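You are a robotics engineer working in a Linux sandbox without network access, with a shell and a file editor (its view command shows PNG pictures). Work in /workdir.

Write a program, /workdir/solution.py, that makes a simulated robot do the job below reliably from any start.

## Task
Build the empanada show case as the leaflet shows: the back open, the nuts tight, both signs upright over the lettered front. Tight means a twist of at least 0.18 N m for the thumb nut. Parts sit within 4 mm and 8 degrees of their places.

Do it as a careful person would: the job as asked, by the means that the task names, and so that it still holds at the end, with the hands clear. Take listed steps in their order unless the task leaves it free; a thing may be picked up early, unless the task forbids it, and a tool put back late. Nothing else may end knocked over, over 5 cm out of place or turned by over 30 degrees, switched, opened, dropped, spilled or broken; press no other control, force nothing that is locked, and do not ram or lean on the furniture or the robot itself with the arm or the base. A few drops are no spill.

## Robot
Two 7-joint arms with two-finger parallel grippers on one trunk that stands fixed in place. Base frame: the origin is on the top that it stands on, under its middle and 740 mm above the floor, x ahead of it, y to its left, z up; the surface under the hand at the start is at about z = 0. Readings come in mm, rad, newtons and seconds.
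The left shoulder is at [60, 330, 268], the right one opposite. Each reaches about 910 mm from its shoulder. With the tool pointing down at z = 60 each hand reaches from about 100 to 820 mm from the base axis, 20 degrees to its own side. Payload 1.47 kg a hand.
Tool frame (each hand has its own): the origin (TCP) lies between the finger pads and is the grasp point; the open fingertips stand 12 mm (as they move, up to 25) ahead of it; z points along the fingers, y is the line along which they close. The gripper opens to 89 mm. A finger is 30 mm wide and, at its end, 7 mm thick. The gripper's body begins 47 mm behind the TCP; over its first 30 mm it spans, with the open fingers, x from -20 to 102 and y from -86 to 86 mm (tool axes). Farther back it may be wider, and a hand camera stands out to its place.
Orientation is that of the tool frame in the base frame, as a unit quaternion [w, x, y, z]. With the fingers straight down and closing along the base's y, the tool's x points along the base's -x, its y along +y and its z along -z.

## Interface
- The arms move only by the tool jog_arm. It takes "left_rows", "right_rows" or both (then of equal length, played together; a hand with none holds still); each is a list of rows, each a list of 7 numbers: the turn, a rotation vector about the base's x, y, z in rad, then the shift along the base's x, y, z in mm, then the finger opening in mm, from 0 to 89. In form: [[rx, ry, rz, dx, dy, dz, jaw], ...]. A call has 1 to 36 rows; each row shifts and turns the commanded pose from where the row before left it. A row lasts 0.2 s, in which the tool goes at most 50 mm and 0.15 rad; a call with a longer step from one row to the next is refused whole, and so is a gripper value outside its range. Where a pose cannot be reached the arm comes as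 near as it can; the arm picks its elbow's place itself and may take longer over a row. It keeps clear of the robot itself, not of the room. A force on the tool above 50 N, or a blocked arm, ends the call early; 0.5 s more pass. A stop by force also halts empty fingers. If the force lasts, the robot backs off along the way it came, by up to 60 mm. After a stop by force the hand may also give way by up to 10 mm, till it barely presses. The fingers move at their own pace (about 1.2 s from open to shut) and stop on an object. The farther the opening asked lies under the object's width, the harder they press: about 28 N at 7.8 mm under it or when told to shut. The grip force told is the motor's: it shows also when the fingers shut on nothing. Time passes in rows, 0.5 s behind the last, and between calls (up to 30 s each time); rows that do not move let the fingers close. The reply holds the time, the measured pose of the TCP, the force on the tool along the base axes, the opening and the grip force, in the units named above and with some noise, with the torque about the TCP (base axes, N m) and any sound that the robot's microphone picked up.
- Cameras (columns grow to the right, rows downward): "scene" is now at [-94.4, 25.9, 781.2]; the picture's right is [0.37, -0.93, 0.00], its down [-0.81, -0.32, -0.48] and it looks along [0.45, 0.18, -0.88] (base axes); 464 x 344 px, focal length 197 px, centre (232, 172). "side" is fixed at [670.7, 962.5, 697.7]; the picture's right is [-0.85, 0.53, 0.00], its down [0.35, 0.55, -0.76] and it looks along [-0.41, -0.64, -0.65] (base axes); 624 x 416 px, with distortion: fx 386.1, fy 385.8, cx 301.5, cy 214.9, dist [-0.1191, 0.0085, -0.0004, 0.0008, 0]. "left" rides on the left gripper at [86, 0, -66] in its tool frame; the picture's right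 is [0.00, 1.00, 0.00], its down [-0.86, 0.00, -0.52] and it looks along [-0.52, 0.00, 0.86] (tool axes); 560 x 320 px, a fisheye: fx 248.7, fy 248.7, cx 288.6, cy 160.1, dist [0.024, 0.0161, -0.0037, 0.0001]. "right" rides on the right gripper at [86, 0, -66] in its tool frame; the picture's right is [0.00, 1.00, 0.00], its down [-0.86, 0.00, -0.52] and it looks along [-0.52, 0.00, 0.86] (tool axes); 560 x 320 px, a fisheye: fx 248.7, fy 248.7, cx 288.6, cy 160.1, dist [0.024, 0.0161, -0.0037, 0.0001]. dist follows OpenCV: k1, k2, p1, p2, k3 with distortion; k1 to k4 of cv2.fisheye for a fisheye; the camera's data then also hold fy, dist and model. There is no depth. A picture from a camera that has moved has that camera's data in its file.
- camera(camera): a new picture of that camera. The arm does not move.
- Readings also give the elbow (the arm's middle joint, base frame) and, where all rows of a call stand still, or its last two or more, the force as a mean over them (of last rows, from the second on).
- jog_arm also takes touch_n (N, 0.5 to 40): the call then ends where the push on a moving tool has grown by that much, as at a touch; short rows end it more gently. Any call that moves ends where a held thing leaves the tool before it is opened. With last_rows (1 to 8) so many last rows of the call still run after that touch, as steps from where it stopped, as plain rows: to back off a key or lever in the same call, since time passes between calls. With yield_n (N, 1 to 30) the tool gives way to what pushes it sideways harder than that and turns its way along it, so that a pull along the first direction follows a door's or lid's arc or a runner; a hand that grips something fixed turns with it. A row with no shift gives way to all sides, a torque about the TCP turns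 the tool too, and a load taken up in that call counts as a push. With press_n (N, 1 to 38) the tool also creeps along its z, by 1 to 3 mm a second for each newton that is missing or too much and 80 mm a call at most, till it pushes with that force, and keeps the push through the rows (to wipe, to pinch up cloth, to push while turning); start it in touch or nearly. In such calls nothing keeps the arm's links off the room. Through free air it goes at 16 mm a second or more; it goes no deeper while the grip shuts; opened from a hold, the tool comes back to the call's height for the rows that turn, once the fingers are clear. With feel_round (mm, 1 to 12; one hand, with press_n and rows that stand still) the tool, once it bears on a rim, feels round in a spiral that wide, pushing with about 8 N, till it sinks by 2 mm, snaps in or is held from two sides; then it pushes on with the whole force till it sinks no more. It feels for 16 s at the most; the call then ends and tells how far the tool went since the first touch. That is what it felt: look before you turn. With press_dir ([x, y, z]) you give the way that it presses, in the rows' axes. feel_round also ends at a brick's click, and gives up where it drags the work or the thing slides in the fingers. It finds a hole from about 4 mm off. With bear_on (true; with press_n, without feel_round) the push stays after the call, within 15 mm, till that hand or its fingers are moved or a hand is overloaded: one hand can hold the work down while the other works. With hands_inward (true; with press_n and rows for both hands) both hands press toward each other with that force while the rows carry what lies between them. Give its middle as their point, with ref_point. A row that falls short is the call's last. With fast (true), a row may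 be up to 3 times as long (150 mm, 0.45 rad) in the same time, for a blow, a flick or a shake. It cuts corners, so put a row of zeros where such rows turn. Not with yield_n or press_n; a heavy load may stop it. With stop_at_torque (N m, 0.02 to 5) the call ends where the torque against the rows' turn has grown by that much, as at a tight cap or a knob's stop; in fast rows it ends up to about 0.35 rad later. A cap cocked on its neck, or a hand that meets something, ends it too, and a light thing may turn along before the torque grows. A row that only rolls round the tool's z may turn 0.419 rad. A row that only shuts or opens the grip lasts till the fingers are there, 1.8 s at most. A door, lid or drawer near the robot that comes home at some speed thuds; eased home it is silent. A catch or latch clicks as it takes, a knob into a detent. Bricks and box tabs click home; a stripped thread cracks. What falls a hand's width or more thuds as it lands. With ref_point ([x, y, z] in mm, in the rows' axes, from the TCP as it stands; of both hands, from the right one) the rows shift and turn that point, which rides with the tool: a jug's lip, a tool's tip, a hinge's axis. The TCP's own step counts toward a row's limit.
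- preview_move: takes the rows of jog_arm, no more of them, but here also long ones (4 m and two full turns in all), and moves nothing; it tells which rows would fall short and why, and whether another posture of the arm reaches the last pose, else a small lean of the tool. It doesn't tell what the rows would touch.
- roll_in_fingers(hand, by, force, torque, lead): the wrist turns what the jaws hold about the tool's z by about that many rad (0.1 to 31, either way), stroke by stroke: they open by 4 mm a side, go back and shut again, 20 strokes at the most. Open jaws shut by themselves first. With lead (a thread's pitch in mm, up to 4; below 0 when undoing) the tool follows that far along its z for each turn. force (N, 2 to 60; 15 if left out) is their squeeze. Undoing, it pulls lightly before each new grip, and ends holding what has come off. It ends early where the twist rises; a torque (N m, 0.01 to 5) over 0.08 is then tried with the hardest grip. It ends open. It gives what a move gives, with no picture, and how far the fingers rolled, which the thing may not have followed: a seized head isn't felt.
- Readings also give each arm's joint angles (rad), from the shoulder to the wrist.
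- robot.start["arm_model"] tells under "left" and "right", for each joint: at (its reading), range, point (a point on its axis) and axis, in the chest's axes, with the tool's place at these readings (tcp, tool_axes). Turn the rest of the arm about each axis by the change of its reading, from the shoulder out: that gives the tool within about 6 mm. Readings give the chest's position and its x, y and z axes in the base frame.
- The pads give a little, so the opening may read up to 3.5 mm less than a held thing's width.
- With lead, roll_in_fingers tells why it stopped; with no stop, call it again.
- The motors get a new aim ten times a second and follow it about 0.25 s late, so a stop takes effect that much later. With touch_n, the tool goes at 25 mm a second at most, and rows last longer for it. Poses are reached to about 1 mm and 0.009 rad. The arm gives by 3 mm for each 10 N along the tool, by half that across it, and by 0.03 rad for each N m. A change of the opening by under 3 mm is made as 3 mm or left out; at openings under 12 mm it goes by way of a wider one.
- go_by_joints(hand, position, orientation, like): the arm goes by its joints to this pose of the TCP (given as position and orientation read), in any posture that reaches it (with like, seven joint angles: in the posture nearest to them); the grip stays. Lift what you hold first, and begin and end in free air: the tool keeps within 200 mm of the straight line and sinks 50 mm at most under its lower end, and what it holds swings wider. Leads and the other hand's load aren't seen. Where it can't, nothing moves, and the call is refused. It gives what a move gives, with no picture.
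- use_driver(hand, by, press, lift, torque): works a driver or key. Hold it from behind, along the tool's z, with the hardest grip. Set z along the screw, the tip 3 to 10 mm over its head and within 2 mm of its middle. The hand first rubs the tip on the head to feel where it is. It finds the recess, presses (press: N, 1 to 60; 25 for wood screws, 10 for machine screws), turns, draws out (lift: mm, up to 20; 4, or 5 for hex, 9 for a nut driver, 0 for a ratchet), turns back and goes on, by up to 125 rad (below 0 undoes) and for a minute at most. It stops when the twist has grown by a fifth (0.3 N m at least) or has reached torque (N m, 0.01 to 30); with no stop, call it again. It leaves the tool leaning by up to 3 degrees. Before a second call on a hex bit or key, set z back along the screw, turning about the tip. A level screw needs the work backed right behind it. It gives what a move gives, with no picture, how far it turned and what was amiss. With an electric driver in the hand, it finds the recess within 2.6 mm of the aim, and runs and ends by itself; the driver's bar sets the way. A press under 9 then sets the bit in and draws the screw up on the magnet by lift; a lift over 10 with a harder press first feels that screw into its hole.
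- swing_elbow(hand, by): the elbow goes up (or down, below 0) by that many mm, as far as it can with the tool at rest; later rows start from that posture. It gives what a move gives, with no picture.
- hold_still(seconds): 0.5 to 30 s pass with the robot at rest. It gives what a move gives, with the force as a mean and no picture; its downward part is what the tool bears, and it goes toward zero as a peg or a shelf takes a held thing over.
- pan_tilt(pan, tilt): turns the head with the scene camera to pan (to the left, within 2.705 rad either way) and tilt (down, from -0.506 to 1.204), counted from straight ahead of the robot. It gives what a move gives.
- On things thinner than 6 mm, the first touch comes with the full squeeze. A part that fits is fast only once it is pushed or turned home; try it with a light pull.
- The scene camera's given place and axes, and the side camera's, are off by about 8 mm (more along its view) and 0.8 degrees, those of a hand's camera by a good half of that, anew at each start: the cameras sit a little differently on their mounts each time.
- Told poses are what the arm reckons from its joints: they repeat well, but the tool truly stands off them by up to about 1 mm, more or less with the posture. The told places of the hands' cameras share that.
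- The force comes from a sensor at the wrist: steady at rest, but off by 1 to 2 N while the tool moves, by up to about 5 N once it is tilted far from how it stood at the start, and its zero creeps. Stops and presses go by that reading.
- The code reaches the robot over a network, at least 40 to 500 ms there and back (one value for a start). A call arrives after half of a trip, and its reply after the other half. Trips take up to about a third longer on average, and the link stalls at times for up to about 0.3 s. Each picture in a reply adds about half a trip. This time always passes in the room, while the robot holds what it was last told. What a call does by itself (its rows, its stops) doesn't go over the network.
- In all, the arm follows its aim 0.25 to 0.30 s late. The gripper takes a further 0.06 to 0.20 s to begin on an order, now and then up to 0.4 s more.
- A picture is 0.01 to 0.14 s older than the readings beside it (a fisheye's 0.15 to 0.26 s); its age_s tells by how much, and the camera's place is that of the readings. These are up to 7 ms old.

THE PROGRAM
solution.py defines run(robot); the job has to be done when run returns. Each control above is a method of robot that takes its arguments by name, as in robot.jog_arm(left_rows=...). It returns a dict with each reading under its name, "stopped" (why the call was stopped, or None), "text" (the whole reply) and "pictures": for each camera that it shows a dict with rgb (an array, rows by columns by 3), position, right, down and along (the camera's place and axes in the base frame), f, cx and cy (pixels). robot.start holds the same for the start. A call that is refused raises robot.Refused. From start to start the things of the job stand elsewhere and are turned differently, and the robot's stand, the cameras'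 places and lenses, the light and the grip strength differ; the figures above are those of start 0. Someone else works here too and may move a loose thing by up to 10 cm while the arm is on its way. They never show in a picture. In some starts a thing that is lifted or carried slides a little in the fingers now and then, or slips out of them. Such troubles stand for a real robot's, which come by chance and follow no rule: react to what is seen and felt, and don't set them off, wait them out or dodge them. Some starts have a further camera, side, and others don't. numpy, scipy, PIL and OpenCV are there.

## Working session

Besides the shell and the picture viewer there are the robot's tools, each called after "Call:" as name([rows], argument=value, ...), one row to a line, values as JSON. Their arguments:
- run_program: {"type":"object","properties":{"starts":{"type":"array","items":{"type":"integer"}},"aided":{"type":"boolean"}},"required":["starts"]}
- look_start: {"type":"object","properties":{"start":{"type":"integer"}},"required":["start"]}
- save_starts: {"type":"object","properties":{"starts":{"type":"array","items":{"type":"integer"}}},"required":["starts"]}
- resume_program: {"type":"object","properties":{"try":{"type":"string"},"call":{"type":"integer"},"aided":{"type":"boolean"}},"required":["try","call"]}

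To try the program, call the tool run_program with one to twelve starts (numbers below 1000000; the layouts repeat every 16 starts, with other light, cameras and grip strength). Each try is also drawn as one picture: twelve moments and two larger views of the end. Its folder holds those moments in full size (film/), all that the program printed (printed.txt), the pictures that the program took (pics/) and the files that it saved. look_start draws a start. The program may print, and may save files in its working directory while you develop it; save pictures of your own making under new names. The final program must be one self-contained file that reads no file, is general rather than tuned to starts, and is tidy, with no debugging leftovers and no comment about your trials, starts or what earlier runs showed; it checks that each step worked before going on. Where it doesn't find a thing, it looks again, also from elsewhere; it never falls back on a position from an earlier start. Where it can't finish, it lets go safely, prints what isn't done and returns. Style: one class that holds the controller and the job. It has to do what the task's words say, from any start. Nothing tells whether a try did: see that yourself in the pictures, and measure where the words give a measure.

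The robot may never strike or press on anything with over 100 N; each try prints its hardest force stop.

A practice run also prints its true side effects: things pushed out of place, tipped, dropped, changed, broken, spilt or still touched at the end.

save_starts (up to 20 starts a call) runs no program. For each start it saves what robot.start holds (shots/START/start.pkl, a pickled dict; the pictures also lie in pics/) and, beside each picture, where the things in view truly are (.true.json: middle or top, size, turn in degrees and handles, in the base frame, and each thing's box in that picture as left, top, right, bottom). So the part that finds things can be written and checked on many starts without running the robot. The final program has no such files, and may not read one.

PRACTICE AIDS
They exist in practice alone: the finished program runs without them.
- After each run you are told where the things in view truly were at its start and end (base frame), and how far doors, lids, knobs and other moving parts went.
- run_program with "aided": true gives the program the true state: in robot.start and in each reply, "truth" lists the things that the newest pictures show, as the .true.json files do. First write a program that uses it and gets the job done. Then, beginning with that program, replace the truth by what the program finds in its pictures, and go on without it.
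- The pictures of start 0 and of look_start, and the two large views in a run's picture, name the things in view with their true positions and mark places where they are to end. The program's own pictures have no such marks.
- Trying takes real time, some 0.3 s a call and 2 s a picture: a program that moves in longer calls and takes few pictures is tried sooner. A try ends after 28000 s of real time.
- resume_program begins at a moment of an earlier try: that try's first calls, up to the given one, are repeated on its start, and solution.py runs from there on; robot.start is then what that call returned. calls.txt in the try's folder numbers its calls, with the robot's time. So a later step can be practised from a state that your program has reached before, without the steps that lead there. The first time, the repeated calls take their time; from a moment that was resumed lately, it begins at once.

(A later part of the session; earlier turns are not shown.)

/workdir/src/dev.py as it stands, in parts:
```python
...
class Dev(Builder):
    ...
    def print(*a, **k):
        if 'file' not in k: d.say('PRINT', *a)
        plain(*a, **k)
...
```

Call:
run_program(starts=[212,213,214,215,216,217,218,219,220,221,222,223])

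```text
start 212: the program ran to its end; ended at 1566 s after 866 calls; force stops 0; side effects: none; picture: runs/044_start212/film.png
truly, at the start (base frame, mm): show case base middle [388.0, 212.0, 84.0], turned -80.0 degrees; tea light middle [274.0, 28.0, 8.0], turned -95.0 degrees; tea light middle [468.0, 32.0, 8.0], turned -98.0 degrees; warming tray middle [364.0, -116.0, 10.0], turned -96.0 degrees; slotted post middle [195.0, -62.0, 68.0], turned -75.0 degrees; slotted post middle [210.0, -120.0, 68.0], turned -75.0 degrees; slotted post middle [225.0, -178.0, 68.0], turned -75.0 degrees; slotted post middle [240.0, -236.0, 68.0], turned -75.0 degrees; long pane middle [195.0, 554.0, 67.0], turned -64.0 degrees; short pane middle [174.0, 494.0, 67.0], turned -64.0 degrees; short pane middle [94.0, 554.0, 67.0], turned -64.0 degrees; show case roof middle [501.0, 510.0, 17.0], turned -119.0 degrees; black flavour sign middle [134.0, 104.0, 30.0], turned -79.0 degrees; yellow flavour sign middle [181.0, 113.0, 30.0], turned -79.0 degrees; thumb nut middle [237.0, 314.0, 7.0], turned -78.0 degrees; thumb nut middle [181.0, 366.0, 7.0], turned -85.0 degrees
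truly, at the end (base frame, mm): show case base middle [388.0, 212.0, 84.0], turned -80.0 degrees; tea light middle [393.0, 183.0, 35.0], turned -85.0 degrees; tea light middle [383.0, 238.0, 35.0], turned -117.0 degrees; warming tray middle [389.0, 209.0, 63.0], turned -80.0 degrees; slotted post middle [346.0, 100.0, 87.0], turned -79.0 degrees; slotted post middle [468.0, 122.0, 87.0], turned -80.0 degrees; slotted post middle [431.0, 322.0, 87.0], turned -79.0 degrees; slotted post middle [308.0, 300.0, 87.0], turned 7.0 degrees; long pane middle [327.0, 199.0, 86.0], turned -79.0 degrees; short pane middle [369.0, 310.0, 86.0], turned -170.0 degrees; short pane middle [408.0, 111.0, 86.0], turned 10.0 degrees; show case roof middle [389.0, 211.0, 164.0], turned -80.0 degrees; black flavour sign middle [330.0, 244.0, 177.0], turned -80.0 degrees; yellow flavour sign middle [345.0, 161.0, 177.0], turned -80.0 degrees; thumb nut middle [467.0, 122.0, 161.0], turned 161.0 degrees; thumb nut middle [308.0, 301.0, 161.0], turned 42.0 degrees
tray: the fingers met something at the tray
The show case is built.

start 213: the program ran to its end; ended at 1565 s after 776 calls; force stops 0; side effects: none; picture: runs/044_start213/film.png
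truly, at the start (base frame, mm): show case base middle [413.0, 204.0, 84.0], turned -93.0 degrees; tea light middle [310.0, -16.0, 8.0], turned -100.0 degrees; tea light middle [425.0, 9.0, 8.0], turned -87.0 degrees; warming tray middle [421.0, -125.0, 10.0], turned -89.0 degrees; slotted post middle [221.0, -33.0, 68.0], turned -106.0 degrees; slotted post middle [204.0, -90.0, 68.0], turned -106.0 degrees; slotted post middle [188.0, -148.0, 68.0], turned -106.0 degrees; slotted post middle [171.0, -205.0, 68.0], turned -106.0 degrees; long pane middle [251.0, 569.0, 67.0], turned -70.0 degrees; short pane middle [224.0, 512.0, 67.0], turned -70.0 degrees; short pane middle [151.0, 581.0, 67.0], turned -70.0 degrees; show case roof middle [449.0, 522.0, 17.0], turned -70.0 degrees; black flavour sign middle [165.0, 70.0, 30.0], turned -105.0 degrees; yellow flavour sign middle [212.0, 57.0, 30.0], turned -105.0 degrees; thumb nut middle [194.0, 358.0, 7.0], turned -111.0 degrees; thumb nut middle [279.0, 335.0, 7.0], turned -103.0 degrees
truly, at the end (base frame, mm): show case base middle [413.0, 204.0, 84.0], turned -93.0 degrees; tea light middle [412.0, 176.0, 35.0], turned -29.0 degrees; tea light middle [415.0, 231.0, 35.0], turned -60.0 degrees; warming tray middle [414.0, 202.0, 63.0], turned -93.0 degrees; slotted post middle [345.0, 105.0, 87.0], turned -93.0 degrees; slotted post middle [469.0, 98.0, 87.0], turned -94.0 degrees; slotted post middle [480.0, 302.0, 87.0], turned -93.0 degrees; slotted post middle [356.0, 308.0, 87.0], turned -93.0 degrees; long pane middle [351.0, 206.0, 86.0], turned -93.0 degrees; short pane middle [418.0, 304.0, 86.0], turned 177.0 degrees; short pane middle [406.0, 102.0, 86.0], turned 177.0 degrees; show case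 roof middle [413.0, 204.0, 164.0], turned -93.0 degrees; black flavour sign middle [364.0, 248.0, 177.0], turned -93.0 degrees; yellow flavour sign middle [359.0, 164.0, 177.0], turned -93.0 degrees; thumb nut middle [357.0, 309.0, 161.0], turned -77.0 degrees; thumb nut middle [469.0, 98.0, 161.0], turned -29.0 degrees
The show case is built.

start 214: the program ran to its end; ended at 1671 s after 887 calls; force stops 0; side effects: none; picture: runs/044_start214/film.png
truly, at the start (base frame, mm): show case base middle [376.0, 225.0, 84.0], turned -81.0 degrees; tea light middle [317.0, 41.0, 8.0], turned -80.0 degrees; tea light middle [443.0, 30.0, 8.0], turned -82.0 degrees; warming tray middle [291.0, -137.0, 10.0], turned -97.0 degrees; slotted post middle [119.0, 18.0, 68.0], turned -93.0 degrees; slotted post middle [116.0, -41.0, 68.0], turned -93.0 degrees; slotted post middle [113.0, -101.0, 68.0], turned -93.0 degrees; slotted post middle [109.0, -161.0, 68.0], turned -93.0 degrees; long pane middle [254.0, 547.0, 67.0], turned -79.0 degrees; short pane middle [218.0, 495.0, 67.0], turned -79.0 degrees; short pane middle [157.0, 575.0, 67.0], turned -79.0 degrees; show case roof middle [423.0, 542.0, 17.0], turned -70.0 degrees; black flavour sign middle [182.0, 61.0, 30.0], turned -84.0 degrees; yellow flavour sign middle [229.0, 66.0, 30.0], turned -84.0 degrees; thumb nut middle [170.0, 375.0, 7.0], turned -75.0 degrees; thumb nut middle [221.0, 300.0, 7.0], turned -99.0 degrees
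truly, at the end (base frame, mm): show case base middle [376.0, 225.0, 84.0], turned -81.0 degrees; tea light middle [372.0, 254.0, 35.0], turned -25.0 degrees; tea light middle [380.0, 198.0, 35.0], turned 1.0 degrees; warming tray middle [377.0, 227.0, 63.0], turned -82.0 degrees; slotted post middle [330.0, 115.0, 87.0], turned -81.0 degrees; slotted post middle [452.0, 134.0, 87.0], turned -82.0 degrees; slotted post middle [422.0, 336.0, 87.0], turned 9.0 degrees; slotted post middle [300.0, 317.0, 87.0], turned 10.0 degrees; long pane middle [316.0, 216.0, 86.0], turned -82.0 degrees; short pane middle [361.0, 326.0, 86.0], turned -172.0 degrees; short pane middle [391.0, 125.0, 86.0], turned 8.0 degrees; show case roof middle [377.0, 226.0, 164.0], turned -81.0 degrees; black flavour sign middle [320.0, 260.0, 177.0], turned -81.0 degrees; yellow flavour sign middle [332.0, 178.0, 177.0], turned -82.0 degrees; thumb nut middle [422.0, 335.0, 161.0], turned 166.0 degrees; thumb nut middle [330.0, 115.0, 161.0], turned -158.0 degrees
tray: the tray left the fingers
The show case is built.

start 215: the program ran to its end; ended at 1603 s after 812 calls; force stops 0; side effects: none; picture: runs/044_start215/film.png
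truly, at the start (base frame, mm): show case base middle [392.0, 220.0, 84.0], turned -80.0 degrees; tea light middle [326.0, -6.0, 8.0], turned -98.0 degrees; tea light middle [420.0, 23.0, 8.0], turned -78.0 degrees; warming tray middle [425.0, -137.0, 10.0], turned -80.0 degrees; slotted post middle [128.0, -20.0, 68.0], turned -93.0 degrees; slotted post middle [125.0, -80.0, 68.0], turned -93.0 degrees; slotted post middle [121.0, -140.0, 68.0], turned -93.0 degrees; slotted post middle [118.0, -200.0, 68.0], turned -93.0 degrees; long pane middle [216.0, 520.0, 67.0], turned -81.0 degrees; short pane middle [179.0, 468.0, 67.0], turned -81.0 degrees; short pane middle [120.0, 550.0, 67.0], turned -81.0 degrees; show case roof middle [471.0, 535.0, 17.0], turned -73.0 degrees; black flavour sign middle [196.0, 71.0, 30.0], turned -87.0 degrees; yellow flavour sign middle [244.0, 74.0, 30.0], turned -87.0 degrees; thumb nut middle [175.0, 358.0, 7.0], turned -86.0 degrees; thumb nut middle [313.0, 387.0, 7.0], turned -122.0 degrees
truly, at the end (base frame, mm): show case base middle [392.0, 220.0, 84.0], turned -80.0 degrees; tea light middle [398.0, 193.0, 35.0], turned -88.0 degrees; tea light middle [387.0, 248.0, 35.0], turned 21.0 degrees; warming tray middle [393.0, 219.0, 63.0], turned -80.0 degrees; slotted post middle [349.0, 110.0, 87.0], turned -78.0 degrees; slotted post middle [471.0, 131.0, 87.0], turned -83.0 degrees; slotted post middle [436.0, 331.0, 87.0], turned 9.0 degrees; slotted post middle [313.0, 310.0, 87.0], turned -80.0 degrees; long pane middle [331.0, 209.0, 86.0], turned -80.0 degrees; short pane middle [374.0, 321.0, 86.0], turned -170.0 degrees; short pane middle [410.0, 121.0, 86.0], turned 10.0 degrees; show case roof middle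 [393.0, 222.0, 164.0], turned -80.0 degrees; black flavour sign middle [334.0, 253.0, 177.0], turned -80.0 degrees; yellow flavour sign middle [350.0, 171.0, 177.0], turned -80.0 degrees; thumb nut middle [436.0, 332.0, 161.0], turned 152.0 degrees; thumb nut middle [349.0, 109.0, 161.0], turned 177.0 degrees
post: the arm could not reach
The show case is built.

start 216: the program ran to its end; ended at 1708 s after 831 calls; force stops 0; side effects: none; picture: runs/044_start216/film.png
truly, at the start (base frame, mm): show case base middle [414.0, 203.0, 84.0], turned -92.0 degrees; tea light middle [299.0, 2.0, 8.0], turned -80.0 degrees; tea light middle [398.0, 35.0, 8.0], turned -62.0 degrees; warming tray middle [385.0, -123.0, 10.0], turned -109.0 degrees; slotted post middle [123.0, -12.0, 68.0], turned -58.0 degrees; slotted post middle [154.0, -63.0, 68.0], turned -58.0 degrees; slotted post middle [186.0, -114.0, 68.0], turned -58.0 degrees; slotted post middle [218.0, -165.0, 68.0], turned -58.0 degrees; long pane middle [254.0, 542.0, 67.0], turned -97.0 degrees; short pane middle [204.0, 502.0, 67.0], turned -97.0 degrees; short pane middle [170.0, 597.0, 67.0], turned -97.0 degrees; show case roof middle [455.0, 498.0, 17.0], turned -91.0 degrees; black flavour sign middle [180.0, 91.0, 30.0], turned -83.0 degrees; yellow flavour sign middle [228.0, 97.0, 30.0], turned -83.0 degrees; thumb nut middle [267.0, 228.0, 7.0], turned -79.0 degrees; thumb nut middle [229.0, 304.0, 7.0], turned -60.0 degrees
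truly, at the end (base frame, mm): show case base middle [414.0, 203.0, 84.0], turned -92.0 degrees; tea light middle [414.0, 175.0, 35.0], turned -53.0 degrees; tea light middle [415.0, 230.0, 35.0], turned -64.0 degrees; warming tray middle [414.0, 203.0, 63.0], turned -93.0 degrees; slotted post middle [347.0, 104.0, 87.0], turned -2.0 degrees; slotted post middle [471.0, 99.0, 87.0], turned -92.0 degrees; slotted post middle [480.0, 302.0, 87.0], turned 85.0 degrees; slotted post middle [356.0, 308.0, 87.0], turned -2.0 degrees; long pane middle [352.0, 205.0, 86.0], turned -92.0 degrees; short pane middle [417.0, 306.0, 86.0], turned 178.0 degrees; short pane middle [409.0, 101.0, 86.0], turned 178.0 degrees; show case roof middle [414.0, 203.0, 164.0], turned -92.0 degrees; black flavour sign middle [364.0, 247.0, 177.0], turned -92.0 degrees; yellow flavour sign middle [361.0, 163.0, 177.0], turned -92.0 degrees; thumb nut middle [471.0, 98.0, 161.0], turned 58.0 degrees; thumb nut middle [348.0, 104.0, 161.0], turned -116.0 degrees
nut: the nut left the fingers
The show case is built.

start 217: the program ran to its end; ended at 1834 s after 917 calls; force stops 0; side effects: none; picture: runs/044_start217/film.png
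truly, at the start (base frame, mm): show case base middle [399.0, 226.0, 84.0], turned -100.0 degrees; tea light middle [288.0, 12.0, 8.0], turned -91.0 degrees; tea light middle [471.0, 15.0, 8.0], turned -75.0 degrees; warming tray middle [416.0, -127.0, 10.0], turned -59.0 degrees; slotted post middle [176.0, -55.0, 68.0], turned -78.0 degrees; slotted post middle [188.0, -114.0, 68.0], turned -78.0 degrees; slotted post middle [200.0, -173.0, 68.0], turned -78.0 degrees; slotted post middle [212.0, -231.0, 68.0], turned -78.0 degrees; long pane middle [234.0, 547.0, 67.0], turned -65.0 degrees; short pane middle [212.0, 487.0, 67.0], turned -65.0 degrees; short pane middle [133.0, 551.0, 67.0], turned -65.0 degrees; show case roof middle [443.0, 542.0, 17.0], turned -96.0 degrees; black flavour sign middle [184.0, 102.0, 30.0], turned -85.0 degrees; yellow flavour sign middle [232.0, 106.0, 30.0], turned -85.0 degrees; thumb nut middle [258.0, 307.0, 7.0], turned -60.0 degrees; thumb nut middle [128.0, 250.0, 7.0], turned -74.0 degrees
truly, at the end (base frame, mm): show case base middle [398.0, 227.0, 84.0], turned -100.0 degrees; tea light middle [394.0, 200.0, 35.0], turned -86.0 degrees; tea light middle [402.0, 255.0, 35.0], turned -33.0 degrees; warming tray middle [398.0, 228.0, 63.0], turned -100.0 degrees; slotted post middle [320.0, 137.0, 87.0], turned -10.0 degrees; slotted post middle [442.0, 116.0, 87.0], turned -100.0 degrees; slotted post middle [476.0, 317.0, 87.0], turned 78.0 degrees; slotted post middle [354.0, 339.0, 87.0], turned -10.0 degrees; long pane middle [336.0, 237.0, 86.0], turned -100.0 degrees; short pane middle [415.0, 329.0, 86.0], turned 170.0 degrees; short pane middle [381.0, 127.0, 86.0], turned -10.0 degrees; show case roof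 middle [398.0, 229.0, 164.0], turned -100.0 degrees; black flavour sign middle [354.0, 279.0, 177.0], turned -100.0 degrees; yellow flavour sign middle [340.0, 195.0, 177.0], turned -100.0 degrees; thumb nut middle [442.0, 116.0, 161.0], turned -80.0 degrees; thumb nut middle [477.0, 317.0, 161.0], turned 165.0 degrees
tea light: the tea light is not where it was
nut: the nut left the fingers
The show case is built.

start 218: the program ran to its end; ended at 1696 s after 850 calls; force stops 0; side effects: none; picture: runs/044_start218/film.png
truly, at the start (base frame, mm): show case base middle [390.0, 171.0, 84.0], turned -101.0 degrees; tea light middle [270.0, -39.0, 8.0], turned -85.0 degrees; tea light middle [339.0, -7.0, 8.0], turned -66.0 degrees; warming tray middle [421.0, -172.0, 10.0], turned -63.0 degrees; slotted post middle [166.0, -83.0, 68.0], turned -123.0 degrees; slotted post middle [133.0, -133.0, 68.0], turned -123.0 degrees; slotted post middle [100.0, -183.0, 68.0], turned -123.0 degrees; slotted post middle [68.0, -233.0, 68.0], turned -123.0 degrees; long pane middle [250.0, 479.0, 67.0], turned -88.0 degrees; short pane middle [207.0, 433.0, 67.0], turned -88.0 degrees; short pane middle [159.0, 521.0, 67.0], turned -88.0 degrees; show case roof middle [438.0, 464.0, 17.0], turned -61.0 degrees; black flavour sign middle [168.0, 61.0, 30.0], turned -109.0 degrees; yellow flavour sign middle [214.0, 45.0, 30.0], turned -109.0 degrees; thumb nut middle [251.0, 266.0, 7.0], turned -94.0 degrees; thumb nut middle [178.0, 289.0, 7.0], turned -111.0 degrees
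truly, at the end (base frame, mm): show case base middle [390.0, 171.0, 84.0], turned -101.0 degrees; tea light middle [385.0, 145.0, 35.0], turned -20.0 degrees; tea light middle [395.0, 198.0, 35.0], turned 27.0 degrees; warming tray middle [390.0, 171.0, 63.0], turned -100.0 degrees; slotted post middle [310.0, 83.0, 87.0], turned -99.0 degrees; slotted post middle [432.0, 60.0, 87.0], turned -101.0 degrees; slotted post middle [470.0, 260.0, 87.0], turned -102.0 degrees; slotted post middle [348.0, 283.0, 87.0], turned -100.0 degrees; long pane middle [328.0, 182.0, 86.0], turned -101.0 degrees; short pane middle [409.0, 272.0, 86.0], turned 169.0 degrees; short pane middle [371.0, 72.0, 86.0], turned 169.0 degrees; show case roof middle [390.0, 171.0, 164.0], turned -100.0 degrees; black flavour sign middle [346.0, 222.0, 177.0], turned -100.0 degrees; yellow flavour sign middle [332.0, 139.0, 177.0], turned -100.0 degrees; thumb nut middle [470.0, 260.0, 161.0], turned -174.0 degrees; thumb nut middle [348.0, 283.0, 161.0], turned 3.0 degrees
The show case is built.

start 219: the program ran to its end; ended at 1763 s after 911 calls; force stops 0; side effects: none; picture: runs/044_start219/film.png
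truly, at the start (base frame, mm): show case base middle [358.0, 229.0, 84.0], turned -88.0 degrees; tea light middle [271.0, 40.0, 8.0], turned -80.0 degrees; tea light middle [355.0, 36.0, 8.0], turned -94.0 degrees; warming tray middle [342.0, -82.0, 10.0], turned -102.0 degrees; slotted post middle [210.0, -76.0, 68.0], turned -125.0 degrees; slotted post middle [176.0, -125.0, 68.0], turned -125.0 degrees; slotted post middle [142.0, -175.0, 68.0], turned -125.0 degrees; slotted post middle [108.0, -224.0, 68.0], turned -125.0 degrees; long pane middle [201.0, 524.0, 67.0], turned -99.0 degrees; short pane middle [150.0, 487.0, 67.0], turned -99.0 degrees; short pane middle [118.0, 582.0, 67.0], turned -99.0 degrees; show case roof middle [459.0, 507.0, 17.0], turned -93.0 degrees; black flavour sign middle [141.0, 74.0, 30.0], turned -128.0 degrees; yellow flavour sign middle [179.0, 45.0, 30.0], turned -128.0 degrees; thumb nut middle [62.0, 245.0, 7.0], turned -99.0 degrees; thumb nut middle [197.0, 300.0, 7.0], turned -88.0 degrees
truly, at the end (base frame, mm): show case base middle [357.0, 229.0, 84.0], turned -88.0 degrees; tea light middle [358.0, 200.0, 35.0], turned -108.0 degrees; tea light middle [356.0, 255.0, 35.0], turned -93.0 degrees; warming tray middle [358.0, 228.0, 63.0], turned -89.0 degrees; slotted post middle [297.0, 125.0, 87.0], turned -88.0 degrees; slotted post middle [421.0, 129.0, 87.0], turned -89.0 degrees; slotted post middle [417.0, 333.0, 87.0], turned -89.0 degrees; slotted post middle [292.0, 328.0, 87.0], turned -88.0 degrees; long pane middle [295.0, 227.0, 86.0], turned -88.0 degrees; short pane middle [353.0, 331.0, 86.0], turned -178.0 degrees; short pane middle [358.0, 128.0, 86.0], turned -178.0 degrees; show case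 roof middle [358.0, 229.0, 164.0], turned -89.0 degrees; black flavour sign middle [305.0, 270.0, 177.0], turned -88.0 degrees; yellow flavour sign middle [307.0, 186.0, 177.0], turned -89.0 degrees; thumb nut middle [416.0, 333.0, 161.0], turned 22.0 degrees; thumb nut middle [292.0, 329.0, 161.0], turned -83.0 degrees
nut: the fingers missed the nut
The show case is built.

start 220: the program ran to its end; ended at 2193 s after 1444 calls; force stops 0; side effects: sc nut3 is still touched; picture: runs/044_start220/film.png
truly, at the start (base frame, mm): show case base middle [404.0, 237.0, 84.0], turned -88.0 degrees; tea light middle [270.0, 126.0, 8.0], turned -109.0 degrees; tea light middle [312.0, 62.0, 8.0], turned -85.0 degrees; warming tray middle [388.0, -96.0, 10.0], turned -120.0 degrees; slotted post middle [216.0, -44.0, 68.0], turned -96.0 degrees; slotted post middle [210.0, -103.0, 68.0], turned -96.0 degrees; slotted post middle [203.0, -163.0, 68.0], turned -96.0 degrees; slotted post middle [197.0, -223.0, 68.0], turned -96.0 degrees; long pane middle [221.0, 521.0, 67.0], turned -79.0 degrees; short pane middle [185.0, 469.0, 67.0], turned -79.0 degrees; short pane middle [125.0, 549.0, 67.0], turned -79.0 degrees; show case roof middle [384.0, 515.0, 17.0], turned -95.0 degrees; black flavour sign middle [154.0, 107.0, 30.0], turned -83.0 degrees; yellow flavour sign middle [201.0, 112.0, 30.0], turned -83.0 degrees; thumb nut middle [194.0, 355.0, 7.0], turned -118.0 degrees; thumb nut middle [259.0, 196.0, 7.0], turned -83.0 degrees
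truly, at the end (base frame, mm): show case base middle [403.0, 237.0, 84.0], turned -89.0 degrees; tea light middle [403.0, 264.0, 35.0], turned 12.0 degrees; tea light middle [404.0, 208.0, 35.0], turned -68.0 degrees; warming tray middle [404.0, 236.0, 63.0], turned -89.0 degrees; slotted post middle [343.0, 134.0, 87.0], turned -89.0 degrees; slotted post middle [467.0, 136.0, 87.0], turned -89.0 degrees; slotted post middle [463.0, 340.0, 87.0], turned -89.0 degrees; slotted post middle [338.0, 338.0, 87.0], turned -89.0 degrees; long pane middle [341.0, 235.0, 86.0], turned -89.0 degrees; short pane middle [399.0, 339.0, 86.0], turned -179.0 degrees; short pane middle [405.0, 135.0, 86.0], turned -179.0 degrees; show case roof middle [404.0, 236.0, 164.0], turned -89.0 degrees; black flavour sign middle [154.0, 107.0, 30.0], turned -83.0 degrees; yellow flavour sign middle [201.0, 112.0, 30.0], turned -83.0 degrees; thumb nut middle [468.0, 137.0, 161.0], turned 82.0 degrees; thumb nut middle [344.0, 133.0, 161.0], turned -78.0 degrees
nut: the nut left the fingers
nut: the nut left the fingers
nut: the arm could not reach
nut: the arm could not reach
nut: the arm could not reach
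nut: the arm could not reach
nut: the arm could not reach
nut: the arm could not reach
nut: the arm could not reach
Stopped: the nut is not in place. Not done: nut, nut, black sign, yellow sign

start 221: the program ran to its end; ended at 2040 s after 1148 calls; force stops 0; side effects: none; picture: runs/044_start221/film.png
truly, at the start (base frame, mm): show case base middle [369.0, 212.0, 84.0], turned -98.0 degrees; tea light middle [266.0, 29.0, 8.0], turned -97.0 degrees; tea light middle [440.0, 36.0, 8.0], turned -90.0 degrees; warming tray middle [369.0, -135.0, 10.0], turned -97.0 degrees; slotted post middle [221.0, -75.0, 68.0], turned -85.0 degrees; slotted post middle [226.0, -135.0, 68.0], turned -85.0 degrees; slotted post middle [231.0, -195.0, 68.0], turned -85.0 degrees; slotted post middle [237.0, -255.0, 68.0], turned -85.0 degrees; long pane middle [285.0, 581.0, 67.0], turned -88.0 degrees; short pane middle [242.0, 535.0, 67.0], turned -88.0 degrees; short pane middle [194.0, 624.0, 67.0], turned -88.0 degrees; show case roof middle [444.0, 514.0, 17.0], turned -75.0 degrees; black flavour sign middle [140.0, 100.0, 30.0], turned -79.0 degrees; yellow flavour sign middle [187.0, 110.0, 30.0], turned -79.0 degrees; thumb nut middle [147.0, 373.0, 7.0], turned -71.0 degrees; thumb nut middle [205.0, 336.0, 7.0], turned -68.0 degrees
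truly, at the end (base frame, mm): show case base middle [369.0, 211.0, 84.0], turned -98.0 degrees; tea light middle [365.0, 182.0, 35.0], turned -109.0 degrees; tea light middle [372.0, 238.0, 35.0], turned -86.0 degrees; warming tray middle [369.0, 210.0, 63.0], turned -98.0 degrees; slotted post middle [293.0, 119.0, 87.0], turned -97.0 degrees; slotted post middle [416.0, 102.0, 87.0], turned -97.0 degrees; slotted post middle [444.0, 303.0, 87.0], turned -97.0 degrees; slotted post middle [321.0, 320.0, 87.0], turned -8.0 degrees; long pane middle [307.0, 220.0, 86.0], turned -98.0 degrees; short pane middle [382.0, 311.0, 86.0], turned 172.0 degrees; short pane middle [354.0, 110.0, 86.0], turned 172.0 degrees; show case roof middle [370.0, 211.0, 164.0], turned -98.0 degrees; black flavour sign middle [140.0, 100.0, 30.0], turned -79.0 degrees; yellow flavour sign middle [187.0, 110.0, 30.0], turned -79.0 degrees; thumb nut middle [444.0, 304.0, 161.0], turned -31.0 degrees; thumb nut middle [293.0, 119.0, 161.0], turned -176.0 degrees
nut: the nut left the fingers
nut: no nut is in sight
nut: no nut is in sight
nut: no nut is in sight
nut: no nut is in sight
nut: no nut is in sight
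nut: no nut is in sight
nut: no nut is in sight
nut: no nut is in sight
Stopped: the nut is not in place. Not done: nut, black sign, yellow sign

start 222: the program ran to its end; ended at 1793 s after 998 calls; force stops 0; side effects: none; picture: runs/044_start222/film.png
truly, at the start (base frame, mm): show case base middle [396.0, 210.0, 84.0], turned -91.0 degrees; tea light middle [287.0, 32.0, 8.0], turned -79.0 degrees; tea light middle [347.0, 27.0, 8.0], turned -97.0 degrees; warming tray middle [377.0, -118.0, 10.0], turned -97.0 degrees; slotted post middle [173.0, -43.0, 68.0], turned -77.0 degrees; slotted post middle [187.0, -101.0, 68.0], turned -77.0 degrees; slotted post middle [200.0, -160.0, 68.0], turned -77.0 degrees; slotted post middle [214.0, -218.0, 68.0], turned -77.0 degrees; long pane middle [227.0, 537.0, 67.0], turned -88.0 degrees; short pane middle [183.0, 491.0, 67.0], turned -88.0 degrees; short pane middle [135.0, 579.0, 67.0], turned -88.0 degrees; show case roof middle [450.0, 537.0, 17.0], turned -65.0 degrees; black flavour sign middle [173.0, 83.0, 30.0], turned -99.0 degrees; yellow flavour sign middle [221.0, 76.0, 30.0], turned -99.0 degrees; thumb nut middle [133.0, 265.0, 7.0], turned -51.0 degrees; thumb nut middle [257.0, 369.0, 7.0], turned -104.0 degrees
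truly, at the end (base frame, mm): show case base middle [396.0, 210.0, 84.0], turned -90.0 degrees; tea light middle [396.0, 239.0, 35.0], turned -12.0 degrees; tea light middle [397.0, 182.0, 35.0], turned -89.0 degrees; warming tray middle [396.0, 209.0, 63.0], turned -91.0 degrees; slotted post middle [332.0, 109.0, 87.0], turned -1.0 degrees; slotted post middle [456.0, 107.0, 87.0], turned -91.0 degrees; slotted post middle [459.0, 312.0, 87.0], turned -90.0 degrees; slotted post middle [334.0, 312.0, 87.0], turned 0.0 degrees; long pane middle [334.0, 210.0, 86.0], turned -91.0 degrees; short pane middle [395.0, 313.0, 86.0], turned 180.0 degrees; short pane middle [395.0, 108.0, 86.0], turned 179.0 degrees; show case roof middle [397.0, 209.0, 164.0], turned -91.0 degrees; black flavour sign middle [345.0, 253.0, 177.0], turned -91.0 degrees; yellow flavour sign middle [344.0, 169.0, 177.0], turned -91.0 degrees; thumb nut middle [335.0, 313.0, 161.0], turned 73.0 degrees; thumb nut middle [459.0, 312.0, 161.0], turned 118.0 degrees
tea light: the tea light is not where it was
nut: the nut left the fingers
nut: the nut left the fingers
black sign: the black sign would not go home
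The show case is built.

start 223: the program ran to its end; ended at 1719 s after 814 calls; force stops 0; side effects: none; picture: runs/044_start223/film.png
truly, at the start (base frame, mm): show case base middle [399.0, 220.0, 84.0], turned -96.0 degrees; tea light middle [446.0, 40.0, 8.0], turned -88.0 degrees; tea light middle [357.0, 33.0, 8.0], turned -100.0 degrees; warming tray middle [414.0, -92.0, 10.0], turned -95.0 degrees; slotted post middle [207.0, -43.0, 68.0], turned -115.0 degrees; slotted post middle [182.0, -97.0, 68.0], turned -115.0 degrees; slotted post middle [156.0, -152.0, 68.0], turned -115.0 degrees; slotted post middle [131.0, -206.0, 68.0], turned -115.0 degrees; long pane middle [236.0, 524.0, 67.0], turned -108.0 degrees; short pane middle [180.0, 496.0, 67.0], turned -108.0 degrees; short pane middle [165.0, 595.0, 67.0], turned -108.0 degrees; show case roof middle [470.0, 523.0, 17.0], turned -92.0 degrees; black flavour sign middle [196.0, 102.0, 30.0], turned -122.0 degrees; yellow flavour sign middle [237.0, 77.0, 30.0], turned -122.0 degrees; thumb nut middle [218.0, 366.0, 7.0], turned -122.0 degrees; thumb nut middle [252.0, 248.0, 7.0], turned -115.0 degrees
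truly, at the end (base frame, mm): show case base middle [399.0, 220.0, 84.0], turned -96.0 degrees; tea light middle [403.0, 248.0, 35.0], turned -94.0 degrees; tea light middle [397.0, 193.0, 35.0], turned -91.0 degrees; warming tray middle [399.0, 220.0, 63.0], turned -96.0 degrees; slotted post middle [327.0, 125.0, 87.0], turned -96.0 degrees; slotted post middle [450.0, 112.0, 87.0], turned -95.0 degrees; slotted post middle [471.0, 315.0, 87.0], turned -96.0 degrees; slotted post middle [348.0, 329.0, 87.0], turned -96.0 degrees; long pane middle [338.0, 226.0, 86.0], turned -96.0 degrees; short pane middle [409.0, 321.0, 86.0], turned 174.0 degrees; short pane middle [388.0, 118.0, 86.0], turned 174.0 degrees; show case roof middle [399.0, 221.0, 164.0], turned -96.0 degrees; black flavour sign middle [352.0, 267.0, 177.0], turned -96.0 degrees; yellow flavour sign middle [343.0, 184.0, 177.0], turned -96.0 degrees; thumb nut middle [471.0, 315.0, 161.0], turned -60.0 degrees; thumb nut middle [450.0, 112.0, 161.0], turned -117.0 degrees
The show case is built.
```

```bash
cd /workdir; python3 - <<'E'
for s,a,b in ((220,640,1500),(221,690,900)):
    L=[l.split() for l in open(f'runs/044_start{s}/calls.txt')]
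    out=[];prev=0
    for l in L:
        n,t,name=int(l[0]),float(l[1]),l[3]
        if a<n<b and name!='hold_still':
            tag=f"{n}:{name[:1]}"+(f"{t-prev:.1f}" if name[0] in 'jg' else '')
            if name[0]=='p' and out and out[-1].endswith('p'): out[-1]+='p'
            else: out.append(tag)
        prev=t
    print(s,' '.join(out))
E
```

```text
220 641:j4.6 642:j2.6 643:j4.5 644:j2.2 645:j4.7 646:j2.8 647:j4.0 648:j2.2 649:j3.7 650:j2.6 651:j4.0 652:j2.1 653:j4.0 654:j2.6 655:j4.5 656:j2.4 657:j4.0 658:j4.2 659:j1.6 660:j1.4 661:j1.7 663:c 664:g2.8 665:p 667:c 668:j2.6 670:c 671:j19.0 672:g2.7 673:p 675:c 676:j2.7 678:c 679:j1.4 680:j2.0 681:j2.3 682:j1.8 683:j2.3 684:j34.8 685:p 686:j2.4 687:j3.7 688:j1.8 689:j1.6 690:j2.4 691:g16.6 692:p 694:c 695:j1.9 696:s 697:j1.5 698:s 699:j1.6 700:s 701:j1.2 703:c 704:j1.4 705:j2.0 706:j1.8 707:j1.7 708:j2.8 709:j26.3 710:j2.5 711:j2.4 712:p 713:j1.4 714:j1.4 715:j1.3 716:j1.2 717:j3.8 718:j1.7 719:j1.6 720:j2.5 721:g4.2 722:p 724:c 725:j1.9 726:j1.6 727:j1.4 728:j1.2 730:c 731:j1.4 732:j2.0 733:j1.7 734:j1.8 735:j2.4 736:j12.3 737:j1.9 738:j1.6 739:g1.7 741:c 742:g3.0 744:c 745:g3.8 747:c 748:g3.8 750:c 751:g2.2 753:c 754:g3.2 756:c 757:g2.0 759:c 760:j6.5 761:g5.1 763:c 764:g2.5 766:c 767:g2.4 769:c 770:g2.0 772:c 773:g2.2 775:c 776:g2.1 778:c 779:g2.4 781:c 782:g2.4 784:c 785:g11.0 786:p 788:c 789:j1.8 790:j1.8 791:j1.5 792:s 793:j1.1 795:c 796:j1.4 797:j2.0 798:j2.3 799:j1.7 800:j2.6 801:j12.5 802:j1.3 803:pppppppppppppppppppppppppppppppppppppppppppppppppppppppppppppppppppppppppppppp 881:j10.4 882:j1.4 883:pppppppppppppppppppppppppppppppppppppppppppppppppppppppppppppppppppppppppppppp 961:j1.1 962:j10.6 963:j1.4 964:pppppppppppppppppppppppppppppppppppppppppppppppppppppppppppppppppppppppppppppp 1042:j12.6 1043:j1.1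 1044:j1.4 1045:pppppppppppppppppppppppppppppppppppppppppppppppppppppppppppppppppppppppppppppp 1123:j12.7 1124:j1.4 1125:pppppppppppppppppppppppppppppppppppppppppppppppppppppppppppppppppppppppppppppp 1203:j1.2 1204:j11.9 1205:j1.5 1206:pppppppppppppppppppppppppppppppppppppppppppppppppppppppppppppppppppppppppppppp 1284:j10.6 1285:j1.3 1286:j2.2 1287:pppppppppppppppppppppppppppppppppppppppppppppppppppppppppppppppppppppppppppppp 1365:j12.6 1366:j1.4 1367:pppppppppppppppppppppppppppppppppppppppppppppppppppppppppppppppppppppppppppppp
221 691:c 692:g9.8 693:p 695:c 696:j2.1 698:c 699:j0.9 700:j1.7 701:j1.9 702:j1.4 703:j2.2 704:j4.6 705:p 707:c 708:j1.4 710:c 711:j1.0 712:j2.1 714:c 715:j1.3 717:c 718:j2.9 719:j1.0 720:j1.2 721:j0.9 722:j3.1 723:j2.0 724:j3.4 725:j1.7 726:j3.4 727:j1.6 728:j3.2 729:j1.6 730:j3.6 731:j1.8 732:j4.1 733:j1.6 734:j4.0 735:j2.0 736:j3.6 737:j1.6 738:j3.9 739:j2.0 740:j4.1 741:j2.0 742:j3.4 743:j1.6 744:j4.1 745:j1.6 746:j4.2 747:j2.1 748:j3.4 749:j1.6 750:j3.7 751:j1.6 752:j4.7 753:j1.6 754:j3.6 755:j1.7 756:j3.9 757:j2.0 758:j3.9 759:j1.7 760:j3.3 761:j1.7 762:j3.9 763:j1.6 764:j3.7 765:j1.7 766:j3.4 767:j5.1 768:j1.3 769:j1.0 770:j1.2 772:c 773:g4.5 775:c 776:g2.5 778:c 779:g3.3 781:c 782:g3.3 784:c 785:g1.5 787:c 788:g2.6 790:c 791:g2.2 793:c 794:j16.3 795:g4.3 797:c 798:g1.5 800:c 801:g1.8 803:c 804:g1.6 806:c 807:g1.5 809:c 810:g1.7 812:c 813:g1.6 815:c 816:g1.9 818:c 819:j8.5 820:g4.0 822:c 823:g2.5 825:c 826:g3.3 828:c 829:g3.3 831:c 832:g2.3 834:c 835:g3.3 837:c 838:g1.6 840:c 841:j16.3 842:g4.3 844:c 845:g1.5 847:c 848:g1.9 850:c 851:g1.7 853:c 854:g1.5 856:c 857:g1.7 859:c 860:g1.7 862:c 863:g1.8 865:c 866:j8.5 867:g4.0 869:c 870:g2.4 872:c 873:g3.3 875:c 876:g3.3 878:c 879:g2.3 881:c 882:g2.6 884:c 885:g2.3 887:c 888:j17.0 889:g4.3 891:c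 892:g1.4 894:c 895:g1.9 897:c 898:g1.6
```

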